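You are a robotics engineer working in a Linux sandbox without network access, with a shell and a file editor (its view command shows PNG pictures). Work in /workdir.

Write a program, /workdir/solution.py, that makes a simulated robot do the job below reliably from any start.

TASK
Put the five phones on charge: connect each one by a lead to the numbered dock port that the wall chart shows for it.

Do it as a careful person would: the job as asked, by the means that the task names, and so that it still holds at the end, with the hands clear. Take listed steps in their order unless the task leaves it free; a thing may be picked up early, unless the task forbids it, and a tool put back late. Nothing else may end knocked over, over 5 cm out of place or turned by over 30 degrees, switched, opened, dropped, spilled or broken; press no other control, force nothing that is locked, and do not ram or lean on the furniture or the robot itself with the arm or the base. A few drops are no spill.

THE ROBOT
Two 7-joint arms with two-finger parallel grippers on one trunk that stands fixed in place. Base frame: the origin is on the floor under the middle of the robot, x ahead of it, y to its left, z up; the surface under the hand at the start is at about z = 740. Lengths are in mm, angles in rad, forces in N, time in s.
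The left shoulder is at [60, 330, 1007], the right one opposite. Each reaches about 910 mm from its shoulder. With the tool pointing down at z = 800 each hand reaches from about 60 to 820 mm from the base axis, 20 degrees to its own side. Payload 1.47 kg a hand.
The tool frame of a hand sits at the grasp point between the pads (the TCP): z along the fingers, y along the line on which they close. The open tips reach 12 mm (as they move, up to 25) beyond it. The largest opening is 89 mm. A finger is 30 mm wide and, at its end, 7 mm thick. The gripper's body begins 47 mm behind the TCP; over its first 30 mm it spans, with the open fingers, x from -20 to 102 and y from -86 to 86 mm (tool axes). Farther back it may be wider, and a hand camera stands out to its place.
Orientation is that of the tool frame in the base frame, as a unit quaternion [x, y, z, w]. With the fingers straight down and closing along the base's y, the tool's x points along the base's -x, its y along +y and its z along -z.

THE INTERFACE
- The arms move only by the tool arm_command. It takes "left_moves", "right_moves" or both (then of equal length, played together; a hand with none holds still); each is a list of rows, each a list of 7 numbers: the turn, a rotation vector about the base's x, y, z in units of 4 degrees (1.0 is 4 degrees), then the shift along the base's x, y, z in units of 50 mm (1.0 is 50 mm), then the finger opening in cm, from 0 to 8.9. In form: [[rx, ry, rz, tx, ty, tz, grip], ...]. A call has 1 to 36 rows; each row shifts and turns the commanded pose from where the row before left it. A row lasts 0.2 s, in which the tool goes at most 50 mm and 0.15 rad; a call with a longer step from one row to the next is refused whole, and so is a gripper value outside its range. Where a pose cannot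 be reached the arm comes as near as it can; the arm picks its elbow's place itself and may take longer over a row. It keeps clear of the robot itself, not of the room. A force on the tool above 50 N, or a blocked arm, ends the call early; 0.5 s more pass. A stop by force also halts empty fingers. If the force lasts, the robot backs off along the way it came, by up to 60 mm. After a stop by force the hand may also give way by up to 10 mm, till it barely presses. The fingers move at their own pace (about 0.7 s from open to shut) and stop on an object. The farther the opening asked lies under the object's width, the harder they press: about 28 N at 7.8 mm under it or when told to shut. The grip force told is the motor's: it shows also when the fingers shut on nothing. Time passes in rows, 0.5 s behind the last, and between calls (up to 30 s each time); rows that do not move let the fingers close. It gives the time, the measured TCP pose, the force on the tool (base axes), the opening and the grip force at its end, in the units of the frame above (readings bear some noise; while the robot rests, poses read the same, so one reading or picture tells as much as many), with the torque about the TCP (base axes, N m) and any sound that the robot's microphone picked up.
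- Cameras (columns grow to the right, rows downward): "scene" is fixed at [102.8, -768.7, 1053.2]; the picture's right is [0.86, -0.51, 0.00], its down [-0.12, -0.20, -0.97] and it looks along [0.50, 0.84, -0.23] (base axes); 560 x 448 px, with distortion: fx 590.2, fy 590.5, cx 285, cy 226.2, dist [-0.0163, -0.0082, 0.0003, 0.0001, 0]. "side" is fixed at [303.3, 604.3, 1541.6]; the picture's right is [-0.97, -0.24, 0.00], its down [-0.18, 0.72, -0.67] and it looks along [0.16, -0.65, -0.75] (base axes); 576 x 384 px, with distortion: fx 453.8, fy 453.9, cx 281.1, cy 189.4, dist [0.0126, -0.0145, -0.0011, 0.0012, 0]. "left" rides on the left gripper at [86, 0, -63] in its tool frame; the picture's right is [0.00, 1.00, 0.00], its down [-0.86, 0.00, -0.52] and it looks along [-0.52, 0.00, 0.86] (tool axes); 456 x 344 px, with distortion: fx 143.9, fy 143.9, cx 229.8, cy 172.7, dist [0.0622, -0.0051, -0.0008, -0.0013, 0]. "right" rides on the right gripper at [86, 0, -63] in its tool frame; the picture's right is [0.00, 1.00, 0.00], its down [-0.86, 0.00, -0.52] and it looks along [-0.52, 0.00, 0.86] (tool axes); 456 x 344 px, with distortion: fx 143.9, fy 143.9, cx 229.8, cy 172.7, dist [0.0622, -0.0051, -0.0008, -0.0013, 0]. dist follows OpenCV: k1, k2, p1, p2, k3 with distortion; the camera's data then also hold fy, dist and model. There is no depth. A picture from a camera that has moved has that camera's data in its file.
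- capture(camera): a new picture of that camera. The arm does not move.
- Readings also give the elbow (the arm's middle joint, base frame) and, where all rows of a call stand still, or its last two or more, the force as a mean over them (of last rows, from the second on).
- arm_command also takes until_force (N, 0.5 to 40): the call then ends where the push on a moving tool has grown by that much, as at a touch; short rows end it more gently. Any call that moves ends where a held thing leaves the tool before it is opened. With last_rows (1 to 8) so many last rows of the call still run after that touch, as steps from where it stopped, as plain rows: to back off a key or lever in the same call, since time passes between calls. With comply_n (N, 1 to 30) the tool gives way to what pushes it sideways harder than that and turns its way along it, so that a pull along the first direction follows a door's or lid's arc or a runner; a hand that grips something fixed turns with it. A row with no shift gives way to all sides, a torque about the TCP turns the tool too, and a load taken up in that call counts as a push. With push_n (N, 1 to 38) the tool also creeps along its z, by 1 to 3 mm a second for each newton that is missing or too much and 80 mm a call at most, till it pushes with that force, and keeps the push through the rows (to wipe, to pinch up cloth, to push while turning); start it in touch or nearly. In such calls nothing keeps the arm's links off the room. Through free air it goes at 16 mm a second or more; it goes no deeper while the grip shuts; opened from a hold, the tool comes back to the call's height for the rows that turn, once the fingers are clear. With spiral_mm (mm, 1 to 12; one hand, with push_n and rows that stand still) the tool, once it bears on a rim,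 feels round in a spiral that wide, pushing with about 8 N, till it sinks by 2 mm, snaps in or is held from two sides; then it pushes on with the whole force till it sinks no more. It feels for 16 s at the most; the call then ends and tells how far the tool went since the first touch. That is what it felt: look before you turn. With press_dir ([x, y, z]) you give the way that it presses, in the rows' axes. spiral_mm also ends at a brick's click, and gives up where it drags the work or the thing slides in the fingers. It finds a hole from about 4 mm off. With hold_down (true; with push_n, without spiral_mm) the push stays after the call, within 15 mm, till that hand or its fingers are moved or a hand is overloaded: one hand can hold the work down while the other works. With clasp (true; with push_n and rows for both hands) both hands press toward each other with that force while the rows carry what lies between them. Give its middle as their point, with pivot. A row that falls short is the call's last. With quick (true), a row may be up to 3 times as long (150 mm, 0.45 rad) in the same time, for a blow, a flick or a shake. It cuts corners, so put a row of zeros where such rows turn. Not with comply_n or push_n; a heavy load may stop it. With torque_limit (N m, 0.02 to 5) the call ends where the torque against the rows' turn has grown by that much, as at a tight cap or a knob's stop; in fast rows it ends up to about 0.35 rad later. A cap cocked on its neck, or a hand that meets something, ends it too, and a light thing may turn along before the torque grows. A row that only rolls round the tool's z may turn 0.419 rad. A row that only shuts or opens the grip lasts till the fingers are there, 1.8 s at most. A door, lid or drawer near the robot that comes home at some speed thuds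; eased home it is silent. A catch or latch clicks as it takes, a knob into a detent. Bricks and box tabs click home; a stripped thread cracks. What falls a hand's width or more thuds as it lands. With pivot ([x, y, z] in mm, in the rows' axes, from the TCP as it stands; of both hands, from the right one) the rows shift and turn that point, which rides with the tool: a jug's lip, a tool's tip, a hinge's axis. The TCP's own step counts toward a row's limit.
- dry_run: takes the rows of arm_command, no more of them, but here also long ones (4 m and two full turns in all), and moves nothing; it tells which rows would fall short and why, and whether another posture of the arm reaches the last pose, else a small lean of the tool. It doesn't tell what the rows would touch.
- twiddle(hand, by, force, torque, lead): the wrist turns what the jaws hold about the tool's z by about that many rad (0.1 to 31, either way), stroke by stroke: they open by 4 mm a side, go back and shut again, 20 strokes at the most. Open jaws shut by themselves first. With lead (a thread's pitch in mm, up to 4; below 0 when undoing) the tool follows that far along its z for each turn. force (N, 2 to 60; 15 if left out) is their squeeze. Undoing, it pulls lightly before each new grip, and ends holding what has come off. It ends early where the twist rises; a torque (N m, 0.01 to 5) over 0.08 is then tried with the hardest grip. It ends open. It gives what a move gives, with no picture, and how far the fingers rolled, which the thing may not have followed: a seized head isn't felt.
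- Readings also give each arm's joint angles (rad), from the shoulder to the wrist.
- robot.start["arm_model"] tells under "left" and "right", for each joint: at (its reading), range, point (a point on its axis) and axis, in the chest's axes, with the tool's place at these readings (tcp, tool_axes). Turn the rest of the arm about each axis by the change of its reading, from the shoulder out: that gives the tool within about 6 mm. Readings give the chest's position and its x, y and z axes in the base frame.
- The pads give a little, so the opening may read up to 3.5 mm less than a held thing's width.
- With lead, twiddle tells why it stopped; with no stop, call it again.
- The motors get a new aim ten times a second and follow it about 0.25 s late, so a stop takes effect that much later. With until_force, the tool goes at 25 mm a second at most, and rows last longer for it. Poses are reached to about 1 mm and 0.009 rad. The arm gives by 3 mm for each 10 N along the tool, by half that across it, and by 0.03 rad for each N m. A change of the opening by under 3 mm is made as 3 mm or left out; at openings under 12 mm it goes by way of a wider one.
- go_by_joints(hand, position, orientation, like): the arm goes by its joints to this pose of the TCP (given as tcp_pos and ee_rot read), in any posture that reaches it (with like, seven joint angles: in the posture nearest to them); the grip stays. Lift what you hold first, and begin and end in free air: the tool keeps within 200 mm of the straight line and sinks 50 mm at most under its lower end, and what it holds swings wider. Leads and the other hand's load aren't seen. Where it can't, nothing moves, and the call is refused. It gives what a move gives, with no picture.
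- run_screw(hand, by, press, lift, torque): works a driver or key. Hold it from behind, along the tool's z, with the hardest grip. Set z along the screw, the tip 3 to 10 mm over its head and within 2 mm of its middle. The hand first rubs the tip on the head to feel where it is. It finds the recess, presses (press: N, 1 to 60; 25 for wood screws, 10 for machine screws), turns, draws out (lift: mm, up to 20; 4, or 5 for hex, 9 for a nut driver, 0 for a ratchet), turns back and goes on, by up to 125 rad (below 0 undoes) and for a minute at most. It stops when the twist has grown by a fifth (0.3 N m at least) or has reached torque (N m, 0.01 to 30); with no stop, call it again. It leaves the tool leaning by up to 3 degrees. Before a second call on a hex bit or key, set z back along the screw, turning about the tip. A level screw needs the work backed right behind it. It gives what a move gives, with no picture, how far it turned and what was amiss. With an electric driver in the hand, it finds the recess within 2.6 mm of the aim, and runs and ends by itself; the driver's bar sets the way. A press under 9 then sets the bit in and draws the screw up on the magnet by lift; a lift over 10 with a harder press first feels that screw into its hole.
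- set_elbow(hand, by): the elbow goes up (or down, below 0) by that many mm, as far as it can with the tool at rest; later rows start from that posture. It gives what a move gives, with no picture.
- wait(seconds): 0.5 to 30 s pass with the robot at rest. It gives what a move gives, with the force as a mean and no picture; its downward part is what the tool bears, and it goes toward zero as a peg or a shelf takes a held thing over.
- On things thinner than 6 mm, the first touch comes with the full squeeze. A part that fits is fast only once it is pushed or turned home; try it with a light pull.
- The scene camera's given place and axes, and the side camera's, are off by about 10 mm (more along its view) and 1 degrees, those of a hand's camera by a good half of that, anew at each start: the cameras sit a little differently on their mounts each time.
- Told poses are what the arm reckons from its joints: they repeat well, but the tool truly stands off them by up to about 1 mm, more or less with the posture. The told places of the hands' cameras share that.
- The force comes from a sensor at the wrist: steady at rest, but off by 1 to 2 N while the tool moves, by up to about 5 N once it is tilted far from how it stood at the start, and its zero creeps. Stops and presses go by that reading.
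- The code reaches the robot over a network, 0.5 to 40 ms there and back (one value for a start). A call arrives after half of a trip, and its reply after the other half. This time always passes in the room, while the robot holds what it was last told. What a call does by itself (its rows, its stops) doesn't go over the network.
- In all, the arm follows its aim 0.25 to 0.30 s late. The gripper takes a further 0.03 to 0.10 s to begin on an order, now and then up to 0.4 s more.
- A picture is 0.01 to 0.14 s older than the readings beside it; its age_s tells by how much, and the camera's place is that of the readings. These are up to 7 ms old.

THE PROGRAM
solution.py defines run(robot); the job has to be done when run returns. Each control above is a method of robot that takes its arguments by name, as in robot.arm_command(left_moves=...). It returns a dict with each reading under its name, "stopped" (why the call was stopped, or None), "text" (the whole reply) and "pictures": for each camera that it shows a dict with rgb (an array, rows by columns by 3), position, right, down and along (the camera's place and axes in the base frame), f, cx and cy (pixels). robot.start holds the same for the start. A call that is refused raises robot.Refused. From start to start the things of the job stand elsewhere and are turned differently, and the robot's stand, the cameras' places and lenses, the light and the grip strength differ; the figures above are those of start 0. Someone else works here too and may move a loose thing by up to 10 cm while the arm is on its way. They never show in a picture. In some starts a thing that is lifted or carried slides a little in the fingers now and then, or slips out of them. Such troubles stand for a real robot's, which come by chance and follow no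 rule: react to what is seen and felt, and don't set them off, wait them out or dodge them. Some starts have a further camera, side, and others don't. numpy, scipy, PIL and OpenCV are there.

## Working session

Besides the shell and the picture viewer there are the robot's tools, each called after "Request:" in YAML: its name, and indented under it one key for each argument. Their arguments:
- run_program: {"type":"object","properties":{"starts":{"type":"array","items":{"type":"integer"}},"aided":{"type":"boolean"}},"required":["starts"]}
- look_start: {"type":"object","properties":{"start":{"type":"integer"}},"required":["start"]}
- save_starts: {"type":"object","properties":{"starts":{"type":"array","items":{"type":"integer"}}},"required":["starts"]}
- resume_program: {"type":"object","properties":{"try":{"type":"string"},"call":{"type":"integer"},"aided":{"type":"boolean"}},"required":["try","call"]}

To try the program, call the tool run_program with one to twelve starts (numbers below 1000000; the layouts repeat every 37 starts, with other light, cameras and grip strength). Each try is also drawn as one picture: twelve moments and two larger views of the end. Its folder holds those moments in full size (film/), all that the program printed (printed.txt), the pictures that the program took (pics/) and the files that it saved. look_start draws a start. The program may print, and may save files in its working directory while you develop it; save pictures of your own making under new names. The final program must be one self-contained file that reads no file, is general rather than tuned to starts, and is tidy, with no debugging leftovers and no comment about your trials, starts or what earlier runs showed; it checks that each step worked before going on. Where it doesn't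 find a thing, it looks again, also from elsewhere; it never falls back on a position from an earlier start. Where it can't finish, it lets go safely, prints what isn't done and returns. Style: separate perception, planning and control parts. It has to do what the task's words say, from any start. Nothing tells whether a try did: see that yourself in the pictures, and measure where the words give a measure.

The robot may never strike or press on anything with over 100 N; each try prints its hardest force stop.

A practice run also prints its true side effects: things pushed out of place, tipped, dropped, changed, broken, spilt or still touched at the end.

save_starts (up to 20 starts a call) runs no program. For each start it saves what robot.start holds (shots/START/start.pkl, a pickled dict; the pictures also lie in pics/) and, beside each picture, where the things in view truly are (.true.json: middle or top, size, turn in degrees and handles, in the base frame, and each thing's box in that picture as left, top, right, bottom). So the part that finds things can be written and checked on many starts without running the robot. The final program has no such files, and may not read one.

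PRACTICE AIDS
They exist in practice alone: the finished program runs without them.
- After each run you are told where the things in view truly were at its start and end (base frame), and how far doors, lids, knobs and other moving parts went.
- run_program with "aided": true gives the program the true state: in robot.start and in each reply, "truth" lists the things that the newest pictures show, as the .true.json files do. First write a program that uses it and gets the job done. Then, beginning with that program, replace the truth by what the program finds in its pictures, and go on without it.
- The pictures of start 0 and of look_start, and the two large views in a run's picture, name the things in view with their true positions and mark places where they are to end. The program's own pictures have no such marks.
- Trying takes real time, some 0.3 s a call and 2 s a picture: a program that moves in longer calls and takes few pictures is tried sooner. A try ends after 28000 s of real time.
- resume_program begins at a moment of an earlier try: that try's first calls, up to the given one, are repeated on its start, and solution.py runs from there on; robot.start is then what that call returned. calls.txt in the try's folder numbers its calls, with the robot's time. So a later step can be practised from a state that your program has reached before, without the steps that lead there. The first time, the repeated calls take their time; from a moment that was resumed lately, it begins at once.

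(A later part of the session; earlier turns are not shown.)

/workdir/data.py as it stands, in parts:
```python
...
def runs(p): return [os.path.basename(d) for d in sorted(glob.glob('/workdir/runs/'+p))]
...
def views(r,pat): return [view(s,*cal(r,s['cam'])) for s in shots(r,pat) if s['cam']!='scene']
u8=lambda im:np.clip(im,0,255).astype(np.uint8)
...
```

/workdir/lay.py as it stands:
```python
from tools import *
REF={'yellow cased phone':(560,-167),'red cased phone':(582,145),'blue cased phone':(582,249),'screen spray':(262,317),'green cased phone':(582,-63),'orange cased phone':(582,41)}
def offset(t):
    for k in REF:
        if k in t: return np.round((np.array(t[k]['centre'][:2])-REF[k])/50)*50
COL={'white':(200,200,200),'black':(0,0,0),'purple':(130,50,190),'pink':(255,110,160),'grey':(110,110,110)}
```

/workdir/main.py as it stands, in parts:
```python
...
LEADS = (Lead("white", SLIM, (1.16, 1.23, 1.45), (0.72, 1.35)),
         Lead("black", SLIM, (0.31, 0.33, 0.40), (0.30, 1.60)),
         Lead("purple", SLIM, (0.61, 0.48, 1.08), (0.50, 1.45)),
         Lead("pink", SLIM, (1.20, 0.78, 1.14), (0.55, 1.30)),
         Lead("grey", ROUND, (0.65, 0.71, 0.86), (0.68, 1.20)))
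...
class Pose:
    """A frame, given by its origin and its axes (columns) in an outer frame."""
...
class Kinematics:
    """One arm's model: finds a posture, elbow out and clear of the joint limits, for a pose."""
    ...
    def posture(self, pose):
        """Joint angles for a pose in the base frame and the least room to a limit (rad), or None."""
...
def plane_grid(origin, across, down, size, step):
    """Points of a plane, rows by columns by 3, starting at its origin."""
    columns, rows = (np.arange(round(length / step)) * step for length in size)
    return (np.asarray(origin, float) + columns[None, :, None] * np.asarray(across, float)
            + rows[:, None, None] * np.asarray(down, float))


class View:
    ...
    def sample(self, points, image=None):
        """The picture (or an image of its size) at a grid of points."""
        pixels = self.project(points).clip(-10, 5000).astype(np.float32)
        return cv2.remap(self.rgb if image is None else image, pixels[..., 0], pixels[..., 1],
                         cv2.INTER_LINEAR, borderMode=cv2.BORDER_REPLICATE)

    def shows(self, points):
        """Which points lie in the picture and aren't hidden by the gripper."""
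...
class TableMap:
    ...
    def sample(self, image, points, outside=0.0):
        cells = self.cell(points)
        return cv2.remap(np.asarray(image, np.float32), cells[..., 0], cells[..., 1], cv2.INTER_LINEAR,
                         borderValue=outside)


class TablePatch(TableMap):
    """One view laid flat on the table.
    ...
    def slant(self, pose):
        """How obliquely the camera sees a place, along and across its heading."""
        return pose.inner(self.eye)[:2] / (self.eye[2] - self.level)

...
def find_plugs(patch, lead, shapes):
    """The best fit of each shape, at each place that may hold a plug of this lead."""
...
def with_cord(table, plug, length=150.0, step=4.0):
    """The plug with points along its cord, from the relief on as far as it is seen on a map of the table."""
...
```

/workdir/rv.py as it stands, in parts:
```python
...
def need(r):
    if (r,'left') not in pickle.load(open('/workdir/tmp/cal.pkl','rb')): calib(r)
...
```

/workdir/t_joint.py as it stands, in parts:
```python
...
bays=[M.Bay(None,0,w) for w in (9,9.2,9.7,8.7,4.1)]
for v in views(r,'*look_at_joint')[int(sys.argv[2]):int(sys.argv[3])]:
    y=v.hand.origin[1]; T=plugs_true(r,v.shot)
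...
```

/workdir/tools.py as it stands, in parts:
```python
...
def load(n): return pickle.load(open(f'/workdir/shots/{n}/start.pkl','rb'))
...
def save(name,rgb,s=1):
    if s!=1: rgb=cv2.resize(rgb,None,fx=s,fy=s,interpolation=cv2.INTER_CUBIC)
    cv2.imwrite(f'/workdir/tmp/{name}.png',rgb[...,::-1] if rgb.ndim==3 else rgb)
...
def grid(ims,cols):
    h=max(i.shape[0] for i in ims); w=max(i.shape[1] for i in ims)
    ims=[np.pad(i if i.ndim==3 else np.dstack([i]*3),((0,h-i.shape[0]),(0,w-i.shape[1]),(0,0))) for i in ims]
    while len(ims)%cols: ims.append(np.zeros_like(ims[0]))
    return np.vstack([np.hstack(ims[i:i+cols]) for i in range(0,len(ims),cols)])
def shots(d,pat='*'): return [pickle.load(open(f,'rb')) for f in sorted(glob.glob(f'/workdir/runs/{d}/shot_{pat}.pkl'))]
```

View /workdir/tmp/a.png

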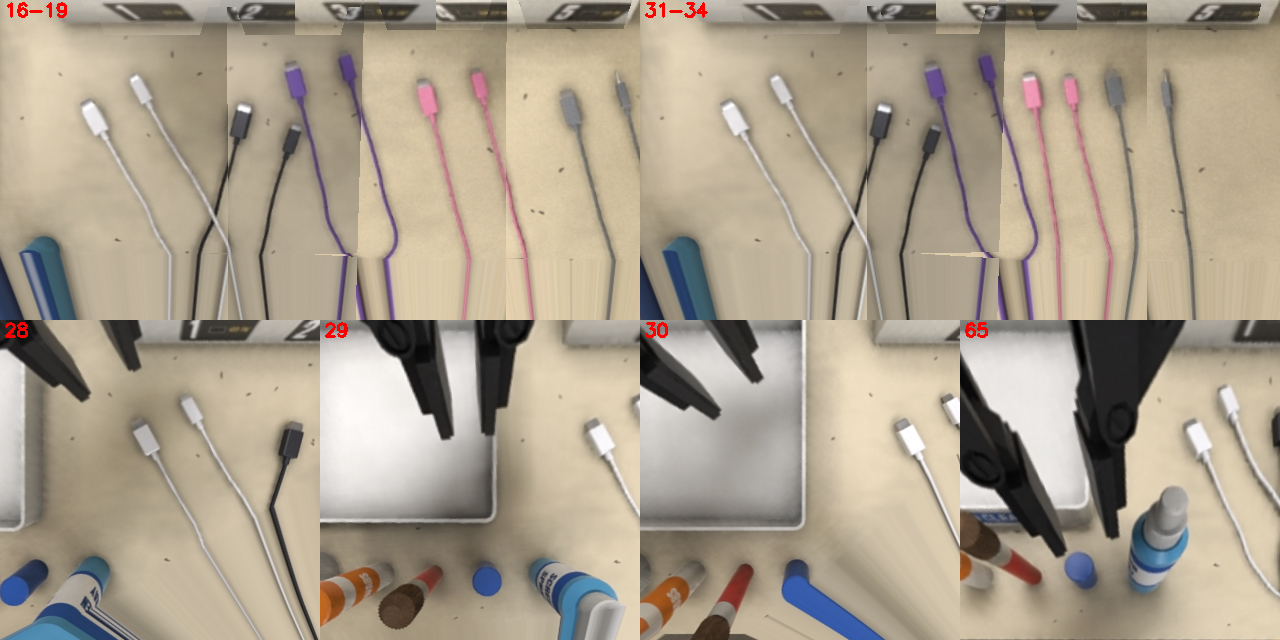

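```bash
cd /workdir && grep -n -A12 -E '^   #32[89] ' runs/024_start114/log.txt | cut -c1-260 | head -22; echo; grep -B6 -A5 -E '^   #459 ' runs/024_start114/log.txt | cut -c1-260; echo; grep -B4 -A3 -E '^   #593 ' runs/024_start114/log.txt | cut -c1-260; echo; grep -B3 -A2 -E '^   #412 ' runs/024_start123/log.txt | cut -c1-260; echo;  grep -B3 -A3 -E '^   #457 ' runs/024_start125/log.txt | cut -c1-260; echo; grep -B3 -A3 REFUSED runs/024_start12[45]/log.txt -h | cut -c1-200; cat runs/024_start114/printed.txt | head; grep -l -E 'leant|hardest press' runs/*/log.txt
```

```text
403:   #328 arm l t563 [442.9, 266.0, 843.4] [-0.5, -0.1, 0.1] F [0.5, -0.1, 0.0] w 22.0 q -2.3 
404-STATE whS -87,243,0 | whW -95,306,2 | blS -76,157,-10 | blW -47,277,-1 | puS -71,53,10 | puW -72,103,18 | piS -70,-53,8 | piW -72,-1,16 | grR -71,-156,6 | grW -72,-105,12
405-TASK white lead's slim plug into phone 1 from the left [-87. 285.   0.]
406:   #329 arm l t564 [455.2, 232.3, 843.7] [0.1, 11.9, 0.2] F [0.0, -0.1, 0.2] w 18.1 q -2.3 
407-   #330 shot 61 left inspect
408-INSPECT True [-86.6 243.3] 3  0.87 err [0.1 0.8] -1 [740.0, 748.0]
409-   #331 arm l t569 [442.7, 233.1, 856.9] [-68.2, 7.1, -2.6] F [0.3, 0.1, 0.0] w 18.1 q -3.1 left hand out of reach, approached as far as the arm can: row 11 (row 11: joint 2, 7 at its end (1 is at the shoulder); short by 1.0 mm and 0.122 rad) | the lef
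410-   #332 arm l t570 [444.5, 234.8, 868.0] [-68.0, 7.0, -1.9] F [0.5, -0.2, -0.1] w 18.1 q -3.1 the left forearm leant on something, up to 45 N | hardest press of base, trunk or arm so far: 66 N | stopped in row 2 (left hand): the arm was blocked (forearm 
411-   #333 go_ l t575 [406.4, 231.8, 939.3] [-177.3, -0.0, 0.2] F [0.4, -0.1, 0.1] w 18.1 q [-1.5, 1.0, 2.0, 2.4, -0.9, 1.4, 1.1] the left forearm leant on something, up to 5 N | hardest press of base, trunk or arm so far: 66 N
412-   #334 arm l t576 [406.6, 232.1, 839.1] [-177.3, -0.0, 0.2] F [0.3, 0.1, 0.2] w 18.1 q 1.1 hardest press of base, trunk or arm so far: 66 N
413-   #335 arm l t580 [406.7, 232.5, 770.4] [-177.3, -0.0, 0.2] F [0.3, -0.1, 0.1] w 18.1 q 1.2 hardest press of base, trunk or arm so far: 66 N
414-   #336 arm l t582 [407.1, 232.0, 765.3] [-177.3, -0.0, 0.2] F [0.4, -0.2, 0.3] w 18.1 q 1.2 hardest press of base, trunk or arm so far: 66 N | TOUCH
415-   #337 arm l t582 [406.9, 232.0, 766.4] [-177.3, -0.0, 0.3] F [-0.1, 0.0, 0.3] w 18.1 q 1.2 hardest press of base, trunk or arm so far: 66 N
416-   #338 arm l t584 [406.9, 232.1, 766.4] [-177.3, -0.0, 0.2] F [0.0, 0.05, 0.24] w 12.3 q 1.2 hardest press of base, trunk or arm so far: 66 N
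417-RELAY to [-137.  281.    0.]  FLIP rest 1.4 width 12.3 crowding 0 run [0. 0.]
418-   #339 arm l t588 [356.1, 270.7, 808.5] [-179.8, 0.2, -0.1] F [0.3, -0.1, 0.2] w 12.3 q 1.0 hardest press of base, trunk or arm so far: 66 N

   #454 arm r t796 [428.7, -112.2, 839.6] [7.9, 0.2, -0.1] F [-0.2, 0.2, 0.3] w 22.0 q -2.3 hardest press of base, trunk or arm so far: 66 N
   #455 arm r t800 [429.1, -111.9, 770.9] [8.0, 0.2, -0.1] F [-0.1, 0.0, 0.2] w 22.0 q -2.2 hardest press of base, trunk or arm so far: 66 N
   #456 arm r t802 [429.0, -111.7, 766.1] [8.0, 0.2, -0.1] F [0.1, -0.1, 0.2] w 22.0 q -2.2 hardest press of base, trunk or arm so far: 66 N | TOUCH
   #457 arm r t802 [428.9, -111.7, 766.2] [8.0, 0.2, -0.1] F [-0.2, -0.1, 0.0] w 22.0 q -2.2 hardest press of base, trunk or arm so far: 66 N
   #458 arm r t804 [429.1, -111.6, 767.1] [8.0, 0.2, -0.1] F [-0.25, -0.02, 0.31] w 16.0 q -2.2 hardest press of base, trunk or arm so far: 66 N
GRIP grey lead's wide plug into port 3 rest 1.1 width 16.0 crowding 3 run [0. 0.]
   #459 arm r t807 [430.3, -102.4, 827.2] [7.0, 0.4, -0.1] F [0.0, 0.1, -0.3] w 0.0 q -2.2 hardest press of base, trunk or arm so far: 66 N | stopped in row 16 (right hand): the held thing left the tool; the commanded pose is now the measured one
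   #460 arm r t808 [430.6, -102.5, 827.6] [6.9, 0.2, -0.1] F [-0.02, 0.04, 0.14] w 12.7 q -2.2 hardest press of base, trunk or arm so far: 66 N
   #461 arm r t810 [427.5, -102.3, 844.4] [6.9, 0.2, -0.1] F [0.0, -0.1, 0.1] w 12.7 q -2.3 hardest press of base, trunk or arm so far: 66 N
   #462 arm r t811 [458.8, -76.3, 875.4] [-0.4, 14.9, -0.2] F [-0.4, 0.1, -0.2] w 12.7 q -2.3 hardest press of base, trunk or arm so far: 66 N
   #463 shot 79 right survey
   #464 arm r t813 [458.2, -216.3, 874.9] [-0.3, 14.8, -0.1] F [-0.4, -0.1, 0.2] w 12.7 q -2.5 hardest press of base, trunk or arm so far: 66 N

   #591 arm l t1049 [483.4, 248.7, 811.7] [0.1, -0.2, -0.0] F [0.07, -0.12, -0.17] w 18.4 q -3.1 hardest press of base, trunk or arm so far: 66 N
   #592 arm l t1051 [481.2, 248.3, 844.6] [0.1, -0.3, -0.0] F [0.2, -0.1, 0.0] w 18.4 q -3.0 hardest press of base, trunk or arm so far: 66 N
STATE whW -109,306,-6 WRONG(array([-78.7, 326.1,   5.1]), 19.0)
TASK white lead's wide plug into port 2 None
   #593 arm l t1052 [456.8, 270.2, 844.8] [-3.2, 6.0, 0.1] F [0.2, 0.1, 0.0] w 22.4 q -3.1 left hand out of reach, approached as far as the arm can: row 2 (row 2: joint 3, 7 at its end (1 is at the shoulder); short by 30.0 mm and 0.105 rad) | hardest 
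   #594 arm l t1053 [456.2, 269.6, 939.1] [-3.2, 5.9, 0.1] F [0.0, -0.1, -0.2] w 22.4 q -3.0 hardest press of base, trunk or arm so far: 66 N
   #595 go_ l t1056 [433.9, 289.3, 938.4] [-6.2, 11.8, 0.0] F [0.3, 0.0, 0.1] w 22.4 q [-1.4, 0.9, 1.8, 2.2, -0.7, 1.5, -2.5] hardest press of base, trunk or arm so far: 66 N
   #596 arm l t1057 [433.8, 289.5, 843.5] [-6.2, 12.0, 0.0] F [0.2, -0.1, 0.0] w 22.4 q -2.5 hardest press of base, trunk or arm so far: 66 N

   #411 arm l t727 [478.8, 298.4, 843.9] [0.2, -0.2, 0.6] F [-0.1, 0.8, -0.5] w 18.3 q -3.1 
STATE whW -71,313,2 WRONG(array([-61.8, 318. ,   4.8]), 6.0)
TASK white lead's wide plug into port 2 None
   #412 arm l t728 [476.5, 305.9, 844.5] [0.8, 1.5, 0.6] F [-0.2, 0.8, -0.3] w 22.3 q -3.1 left hand out of reach, approached as far as the arm can: row 1 (row 1: joint 3, 7 at its end (1 is at the shoulder); short by 20.0 mm and 0.07 rad)
   #413 arm l t730 [476.4, 306.2, 938.7] [0.8, 1.6, 0.8] F [-0.6, 0.5, -0.2] w 22.3 q -3.0 
   #414 go_ l t732 [470.7, 352.9, 938.8] [2.0, 12.2, 0.1] F [0.0, 0.6, -0.1] w 22.3 q [-1.4, 0.9, 1.7, 2.0, -0.7, 1.6, -2.5] 

   #455 arm l t802 [637.1, 24.6, 849.6] [0.8, 12.4, 0.5] F [0.5, 0.1, -0.7] w 22.0 q -2.5 
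   #456 shot 68 left look_at_joint
JOINT white wide 1.2 1.0 0.78
   #457 arm l t804 [635.0, 24.4, 929.0] [0.7, 12.1, 0.5] F [-0.2, -0.3, -0.2] w 22.0 q -2.5 left hand out of reach, approached as far as the arm can: row 3 (row 3: the arm is stretched; short by 11.0 mm and 0.0 rad)
   #458 go_ l t807 [329.7, 499.8, 1020.1] [30.0, 0.1, -0.2] F [0.4, 0.3, -0.4] w 22.0 q [-2.3, 1.2, 2.3, 2.3, -0.8, 1.8, -2.3] 
   #459 arm r t812 [638.2, -29.2, 850.0] [-0.0, 12.3, -0.1] F [0.0, 0.0, -0.1] w 22.0 q -2.4 
   #460 shot 69 right look_at_joint

TASK black lead's wide plug into port 4 [-125.  208.    0.]
   #58 arm r t77 [436.4, -266.0, 939.1] [-0.2, 14.9, -0.0] F [-0.3, -0.2, 0.0] w 23.6 q -2.6 
   #59 go_ r t80 [331.3, -499.5, 1020.3] [-30.0, -0.1, -0.2] F [0.1, -0.1, -0.3] w 23.6 q [-2.3, 1.2, 2.3, 2.3, -0.8, 1.8, -2.3] 
   REFUSED go_by_joints it found no way there; nothing moved
   #60 arm l t84 [570.1, 69.4, 939.2] [-23.8, 12.0, -0.1] F [-0.3, 0.2, 0.2] w 24.0 q -2.7 
   #61 arm l t86 [569.9, 67.7, 844.4] [-23.8, 12.0, -0.1] F [-0.3, 0.3, 0.2] w 24.0 q -2.6 
   #62 shot 24 left inspect
--
TASK black lead's wide plug into port 4 None
   #350 arm l t605 [574.9, 98.7, 938.6] [0.6, 0.1, 0.2] F [0.2, 0.9, -0.9] w 22.0 q -2.4 
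   #351 go_ l t608 [329.9, 500.0, 1020.1] [30.0, -0.0, 0.1] F [0.6, 0.7, -0.3] w 22.0 q [-2.3, 1.2, 2.3, 2.3, -0.8, 1.8, -2.3] 
   REFUSED go_by_joints it found no way there; nothing moved
   #352 arm r t612 [523.1, 94.6, 939.5] [-6.1, 12.2, 0.2] F [-0.5, 0.5, 0.1] w 22.0 q -2.0 
   #353 arm r t614 [522.2, 94.5, 843.4] [-6.1, 12.2, 0.3] F [-0.5, 0.1, 0.0] w 22.0 q -2.0 
   #354 shot 56 right inspect
runs/024_start114/log.txt
```

```bash
cd /workdir && cat rv.py data.py t_crop.py; python - <<'EOF'
import pickle,glob
s=pickle.load(open(glob.glob('/workdir/shots/0/start.pkl')[0],'rb'))
m=s['arm_model']['left']
for k in m: print(k,m[k])
EOF
```

```text
from data import *
import re,sys
def calib(r):
    out={}
    for c in('left','right'):
        V=[view(s) for s in shots(r,f'*{c}_calibrate_arm')][-6:]
        F,m,e=M.calibrate(V[:-1],V[-1],true_dock(r)); out[r,c]=(F.origin,F.axes,m)
    p=pickle.load(open('/workdir/tmp/cal.pkl','rb')); p.update(out); pickle.dump(p,open('/workdir/tmp/cal.pkl','wb'))
def need(r):
    if (r,'left') not in pickle.load(open('/workdir/tmp/cal.pkl','rb')): calib(r)
def top(V,step=1.6):
    g=M.plane_grid([50,340,20],[0,-1,0],[-1,0,0],(640,290),step)
    Y=np.array([v.camera.origin[1] for v in V]); k=np.abs(g[...,1][...,None]-Y).argmin(-1)
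    im=np.zeros(g.shape)
    for i,v in enumerate(V): im[k==i]=v.sample(g)[k==i]
    return u8(im)
if __name__=='__main__':
    r=runs(sys.argv[1])[-1]; need(r); V=views(r,'*survey'); a,b=int(sys.argv[2]),int(sys.argv[3])
    save('a',grid([top(V[4*i:4*i+4]) for i in range(a,min(b,len(V)//4))],3))
from lay import *; import main as M, os
from main import Pose, Rotation, hand_axes, View, level_pose
np.set_printoptions(suppress=True,linewidth=220,precision=2)
I=Pose(np.zeros(3),np.eye(3))
def view(s,frame=I,mount=np.zeros(6)):
    c=s['cam']; st=s['state']; v=View(s['pic'],Pose(st[c+'_tcp_pos'],Rotation.from_quat(st[c+'_ee_rot']).as_matrix()),st[c+'_width'],frame,mount); v.shot=s; return v
def runs(p): return [os.path.basename(d) for d in sorted(glob.glob('/workdir/runs/'+p))]
def true_dock(run): 
    o=offset(truth(int(run.split('start')[1])%37)); return level_pose(498+o[0],-11+o[1],740,0)
def cal(r,c):
    o,a,m=pickle.load(open('/workdir/tmp/cal.pkl','rb'))[r,c]; return Pose(o,a),m
def views(r,pat): return [view(s,*cal(r,s['cam'])) for s in shots(r,pat) if s['cam']!='scene']
u8=lambda im:np.clip(im,0,255).astype(np.uint8)
def plugs_true(r,s):
    D=true_dock(r); o={}
    for t in s['truth'] or []:
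        if t['name'].endswith('plug'):
            k,c,_=t['name'].split(); o[c,k]=(D.inner(t['centre']),M.wrap(t['yaw']+90),t['tilt'],t['foot_top_z'])
    return o
from rv import *
ims=[]
for a in sys.argv[1:]:
  r,*ns=a.split(',')
  for n in ns:
    s,=shots(r,f'{int(n):03d}_*'); im=s['pic']['rgb']
    y0,y1,x0,x1=(195,245,205,255)
    im=cv2.resize(np.ascontiguousarray(im[y0:y1,x0:x1]),(300,300),interpolation=cv2.INTER_CUBIC); cv2.putText(im,n,(4,16),0,.6,(255,0,0),2); ims.append(im)
save('a',grid(ims,4))
at [1.07512, -0.47909, -0.4105, 2.11028, -0.18343, 1.47637, -2.41798]
range [[-3.05433, 3.05433], [-2.02458, 2.05949], [-3.05433, 3.05433], [-0.05236, 3.15905], [-3.05433, 3.05433], [-1.65806, 3.10669], [-3.05433, 3.05433]]
point [[60.0, 330.0, 0.0], [60.0, 330.0, 0.0], [-4.2, 448.8, 260.0], [34.5, 421.2, 282.2], [304.8, 201.3, 326.2], [304.8, 201.3, 326.2], [361.6, 150.7, 229.2]]
axis [[0.0, 0.0, -1.0], [0.8796, 0.4757, 0.0], [0.2193, -0.4055, -0.8874], [0.6382, 0.7476, -0.1839], [-0.7459, 0.6596, 0.0931], [0.6623, 0.7493, -0.0024], [0.0007, 0.0026, 1.0]]
slides [False, False, False, False, False, False, False]
tcp [361.5, 150.4, 79.4]
tool_axes [[-1.0, 0.0003, 0.0007], [0.0003, 1.0, -0.0026], [-0.0007, -0.0026, -1.0]]
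```

```bash
cd /workdir && for s in 119 118 114 112 120 123; do ls runs/024_start$s/film | tail -3 | tr '\n' ' '; echo; done; grep -h "JOINT black" runs/024_start*/log.txt | tr '\n' ';'; python - <<'EOF'
from rv import *
ims=[]
for r in ['024_start119','024_start118','024_start114','024_start112']:
    need(r)
    V=views(r,'*look_at_joint')[-10:]
    g=M.plane_grid([40,330,12],[0,-1,0],[-1,0,0],(640,240),1.0)
    k=np.argmin([np.linalg.norm(g-v.camera.origin,axis=-1)+1000*~v.shows(g) for v in V],0); im=np.zeros(g.shape)
    for i,v in enumerate(V): im[k==i]=v.sample(g)[k==i]
    im=np.ascontiguousarray(u8(im)); cv2.putText(im,r,(4,230),0,.6,(255,0,0),2); ims.append(im)
save('a',grid(ims,2))
EOF
```

```text
09_817s.png 10_957s.png 11_1116s.png 
09_655s.png 10_775s.png 11_882s.png 
09_793s.png 10_980s.png 11_1126s.png 
09_641s.png 10_713s.png 11_793s.png 
09_603s.png 10_670s.png 11_754s.png 
09_641s.png 10_715s.png 11_797s.png 
JOINT black slim -1.0 0.5 0.64;JOINT black wide 0.2 -0.2 0.77;JOINT black slim -0.5 0.0 0.67;JOINT black wide 0.5 -0.8 0.67;JOINT black slim -0.8 0.8 0.61;JOINT black wide 0.2 0.8 0.64;JOINT black slim -0.5 -0.2 0.47;JOINT black wide 0.0 0.7 0.68;JOINT black slim -0.6 0.8 0.56;JOINT black wide 0.5 -0.2 0.75;JOINT black slim -0.3 2.4 0.65;JOINT black wide 0.2 -1.0 0.65;JOINT black slim -0.8 0.5 0.66;JOINT black wide 0.0 0.5 0.7;JOINT black slim -0.7 -0.5 0.58;JOINT black wide 0.8 0.0 0.79;JOINT black slim -0.0 1.3 0.62;JOINT black wide -0.2 0.0 0.7;JOINT black slim -0.3 0.6 0.54;JOINT black wide 0.0 0.0 0.71;JOINT black slim -2.5 0.8 0.5;JOINT black wide 0.0 -0.2 0.7;
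```

View /workdir/tmp/a.png

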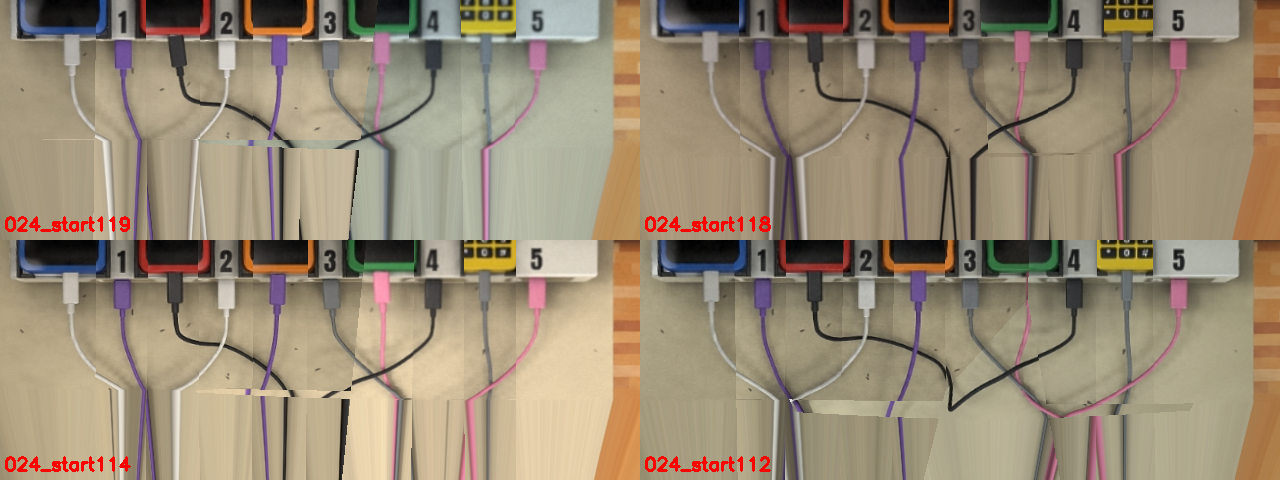

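```bash
cd /workdir && python - <<'EOF'
from rv import *
ims=[]
for r,n,c in [('024_start116',28,(-100,275)),('024_start118',30,(-59,278)),('024_start118',43,(-59,278))]:
    need(r); v,=views(r,f'{n:03d}_*'); c=np.array(c,float)
    p=M.TablePatch(v,c-130,c+130,0.5); L=M.LEADS[0]
    for q in sorted(M.find_plugs(p,L,[(M.WIDE,False)]),key=lambda q:-q.support):
        q=M.with_cord(p,q)
        print(r,n,q.centre[:2],round(q.yaw),round(q.fit,2),round(q.support),'slant',p.slant(q.pose),'cord',len(q.cord),'col',p.sample(p.colour,q.centre[None,None])[0,0])
    f=lambda a:np.ascontiguousarray(a[::-1,::-1])
    ims+=[u8(f(p.colour)*150),u8(np.dstack([f(p.evidence[L])]*3)*127+127)]
save('a',grid([cv2.resize(i,(390,390)) for i in ims[::2]+ims[1::2]],3))
EOF
```

```text
024_start116 28 [-163.05  399.  ] -174 0.46 368 slant [-0.15  0.8 ] cord 29 col [1.35 1.44 1.66]
024_start116 28 [-56.36 405.46] 6 0.36 293 slant [-0.45 -0.77] cord 30 col [0. 0. 0.]
024_start116 28 [-65.62 405.27] 8 0.36 288 slant [-0.42 -0.76] cord 27 col [0. 0. 0.]
024_start116 28 [-70.95 405.38] 8 0.36 286 slant [-0.39 -0.77] cord 26 col [0. 0. 0.]
024_start116 28 [-112.78  405.54] 170 0.33 261 slant [-0.1   0.81] cord 17 col [0. 0. 0.]
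024_start118 30 [-55.76 402.12] -174 0.68 536 slant [0.26 0.67] cord 9 col [1.17 1.25 1.48]
024_start118 30 [-113.17  402.31] -8 0.67 528 slant [ 0.22 -0.67] cord 4 col [1.16 1.25 1.46]
024_start118 30 [-111.98  401.67] -10 0.69 522 slant [ 0.24 -0.66] cord 5 col [1.18 1.27 1.48]
024_start118 30 [-124.98  402.53] -174 0.67 518 slant [-0.12  0.71] cord 26 col [1.17 1.25 1.47]
024_start118 30 [-73.15 402.28] -6 0.68 516 slant [-0.02 -0.7 ] cord 16 col [1.15 1.23 1.46]
024_start118 43 [-116.63  402.3 ] -8 0.69 545 slant [ 0.24 -0.67] cord 4 col [1.21 1.31 1.53]
024_start118 43 [-97.42 402.2 ] -8 0.69 535 slant [ 0.14 -0.69] cord 11 col [1.21 1.29 1.52]
024_start118 43 [-79.65 402.49] -174 0.69 534 slant [0.13 0.69] cord 15 col [1.24 1.34 1.56]
024_start118 43 [-125.55  400.38] 170 0.69 534 slant [-0.31  0.64] cord 27 col [1.21 1.3  1.53]
024_start118 43 [-106.54  402.32] -174 0.7 529 slant [-0.02  0.7 ] cord 22 col [1.2  1.28 1.49]
```

View /workdir/tmp/a.png

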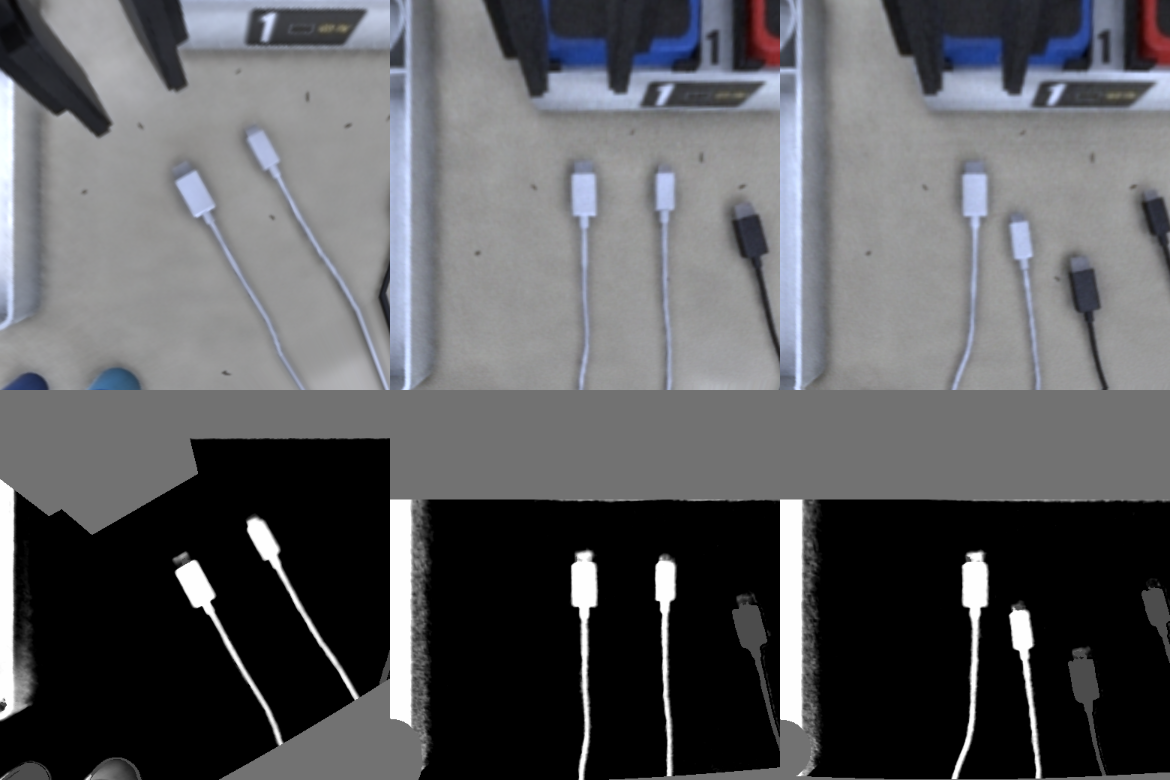

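```bash
cd /workdir && cat > t_post.py <<'EOF'
from rv import *
st=pickle.load(open('/workdir/shots/0/start.pkl','rb'))
K={c:M.Kinematics(st,c) for c in('left','right')}
for r in runs(sys.argv[1]):
    out=[]
    for s in shots(r,'*'):
        c=s['cam']; k=K[c]; S=s['state']; q=np.array(S[c+'_joint angles'])
        room=np.minimum(q-k.low,k.high-q)
        f=k.posture(Pose(S[c+'_tcp_pos'],Rotation.from_quat(S[c+'_ee_rot']).as_matrix()))
        if room.min()<0.3: out.append(f"{s['tag'][:3]}{c[0]} j{room.argmin()+1}={room.min():.2f}/{f and round(f[1],2)}")
    print(r,len(out),*out[:14])
EOF
python t_post.py '024_start1[12][2345]'
```

```text
024_start112 4 surl j2=0.23/0.61 surl j2=0.24/0.6 insl j7=0.26/0.53 insl j7=0.26/0.53
024_start114 22 finl j2=-0.23/0.68 finl j2=-0.09/0.69 call j2=-0.16/0.61 call j2=-0.05/0.61 call j2=0.26/0.54 call j2=0.01/0.54 call j2=0.07/0.54 call j7=0.27/0.57 surl j2=0.01/0.55 insr j7=0.23/0.51 surr j2=0.12/0.6 surr j2=0.13/0.6 insl j7=0.00/0.53 insl j7=0.24/0.61
024_start115 7 surl j2=-0.15/0.71 surl j2=0.06/0.54 insl j7=0.27/0.26 surr j2=0.16/0.6 insl j2=0.28/0.54 insl j7=0.06/0.44 insl j7=0.24/0.48
024_start122 25 finl j2=-0.25/0.67 finl j2=-0.07/0.63 call j2=-0.14/0.63 call j2=-0.00/0.55 call j6=0.27/0.54 surl j2=-0.01/0.55 insl j2=-0.10/0.54 insl j2=-0.74/0.54 surl j2=-0.73/0.54 surl j2=-0.90/0.55 surr j2=0.13/0.6 insl j2=0.18/0.55 insl j2=0.16/0.6 insl j2=0.17/0.55
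024_start123 19 finl j2=-0.26/0.68 finl j2=-0.23/0.63 call j2=-0.33/0.48 call j2=-0.15/0.54 call j2=0.20/0.54 call j2=-0.09/0.55 call j2=-0.03/0.55 call j7=0.02/0.54 insr j2=0.27/0.54 insl j7=0.24/0.52 insl j2=-0.38/0.54 surl j2=-0.38/0.54 surl j2=-0.12/0.53 surr j2=-0.18/0.54
024_start124 6 finl j2=-0.24/0.68 finl j2=0.20/0.54 call j2=0.16/0.54 call j2=0.27/0.55 call j6=0.26/0.54 surr j2=0.12/0.54
024_start125 4 finl j2=-0.26/0.67 insr j7=0.09/0.34 insr j7=0.01/0.24 surr j7=0.24/0.53
```

```bash
cd /workdir && cat > t_post.py <<'EOF'
from rv import *
st=pickle.load(open('/workdir/shots/0/start.pkl','rb'))
K={c:M.Kinematics(st,c) for c in('left','right')}
for r in runs(sys.argv[1]):
    out=[]
    for s in shots(r,'*')[15:]:
        c=s['cam']; k=K[c]; S=s['state']; q=np.array(S[c+'_joint angles'])
        f=k.posture(Pose(S[c+'_tcp_pos'],Rotation.from_quat(S[c+'_ee_rot']).as_matrix()))
        d=np.abs(f[0]-q); out.append(f"{d.max():.1f}"+('!' if 3.054-abs(q[6])<0.15 or 3.054-abs(q[2])<0.15 else ''))
    print(r,*out)
EOF
python t_post.py '024_start1[12][2345]'
```

```text
024_start112 0.3 0.3 0.1 0.3 0.4 0.4 0.1 0.1 0.1 0.2 0.1 0.2 0.5 0.4 0.1 0.1 0.1 0.2 0.1 0.1 0.1 0.3 0.4 0.4 0.1 0.1 0.0 0.0 0.1 0.1 0.1 0.1 0.0 0.2 0.0 0.0 0.1 0.1 0.0 0.2 0.4 0.4 0.0 0.0 0.2 0.1 0.3 0.1 0.0 0.0 0.1 0.1 0.2 0.3 0.0 0.1 0.1 0.1
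024_start114 0.6 0.7 0.1 0.1 0.5 0.6 0.2 0.1 0.1 0.1 0.1 0.0 0.1 0.1 0.3 0.5 0.2 0.2 0.3 0.1 0.1 0.4 0.5 0.2 0.1 0.3 0.3 0.2 0.1 0.0 0.2 0.2 0.1 0.1 0.1 0.1 0.2 0.1 0.1 0.4 0.5 0.2 0.1 0.3 0.1 0.3 5.6! 5.3 5.4! 5.4! 0.1 0.1 0.4 0.5 0.2 0.1 0.1 0.0 0.1 0.0 0.1 0.0 0.1 0.1 0.0 0.1 0.1 0.0 0.0 0.1 0.0 0.1 0.2 0.1 0.3 0.4 0.5 1.8 1.3! 1.0! 0.1 0.3 0.3 0.2 0.3 0.2 0.2 0.2 0.1 0.1 0.1 0.1 0.2
024_start115 0.3 0.4 0.0 0.3 1.1! 0.7 0.1 0.1 0.1 0.1 0.0 0.0 0.1 0.1 0.1 0.3 0.1 0.8 0.8 0.0 0.0 0.4 0.1 0.1 0.1 0.0 0.1 0.1 0.1 0.1 0.2 0.1 0.2 0.0 0.1 0.0 0.1 0.1 0.2 0.3 0.1 0.8! 0.0 0.5 0.1 0.0 0.0 0.0 0.1 0.0 0.3 0.0 0.0 0.0 0.0
024_start122 0.6 0.6 0.1 0.1 0.4 0.6 0.2 0.1 0.1 0.1 0.1 0.0 0.0 0.1 0.2 0.4 0.1 5.6! 5.2! 5.3 5.4! 0.1 0.1 0.5 0.5 0.2 0.1 0.1 0.1 0.1 0.1 0.1 0.0 0.0 0.0 0.0 0.0 0.1 0.2 0.0 0.2 0.4 0.5 0.4 1.9 1.5! 1.0! 1.7! 1.7 2.0! 1.9! 2.1 1.9! 2.3 2.0! 0.1 0.1 0.1 0.2
024_start123 0.5 0.6 0.1 0.1 0.3 0.4 0.1 0.1 0.1 0.1 0.0 0.0 0.2 0.3 0.1 0.0 0.3 0.5 1.3! 1.2! 1.2! 0.0 0.2 0.5 0.7 0.1 0.1 0.1 0.1 0.1 0.0 0.0 0.1 0.1 0.1 0.1 0.0 0.0 0.2 0.0 0.2 0.3 0.4 0.4 1.8 1.5! 1.6! 0.1 0.3 0.3 0.3 0.3 0.2 0.2 0.0 0.1 0.1 0.0 0.0
024_start124 0.3 0.2 0.0 0.0 0.1 0.1 0.1 0.0 0.1 0.0 0.1 0.0 0.0 0.0 0.0 0.1 0.1 0.1 0.1 0.0 0.0 0.3 0.5! 0.2 0.1 0.2 0.0 0.2 0.0 0.0 0.0 0.0 0.3 0.0 0.0 0.1 0.0 0.1 0.3 0.0 0.0 0.1 0.1 0.1 0.0 0.1 0.1 0.1 0.0 0.1 0.0 0.1 0.0 0.0 0.2 0.1 0.1 0.0 0.1 0.1 0.1 0.0 0.1 0.2 0.0 0.1 0.2 0.2 0.2 0.2 0.2 0.5 0.0 0.1 0.0 0.1 0.1 0.2
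024_start125 0.3 0.1 0.0 0.0 0.0 0.1 0.1 0.1 0.7! 0.7! 0.0 0.1 0.0 0.0 0.1 0.1 0.0 0.1 0.0 0.0 0.3 0.4 0.1 0.0 0.2 0.0 0.2 0.2 0.2 0.1 0.0 0.1 0.0 0.1 0.0 0.1 0.0 0.1 0.1 0.1 0.0 0.1 0.0 0.1 0.0 0.3 0.1 0.1 0.1 0.1 0.1 0.2 0.2 0.1 0.1 0.0 0.1 0.1 0.0 0.1 0.1 0.2
```

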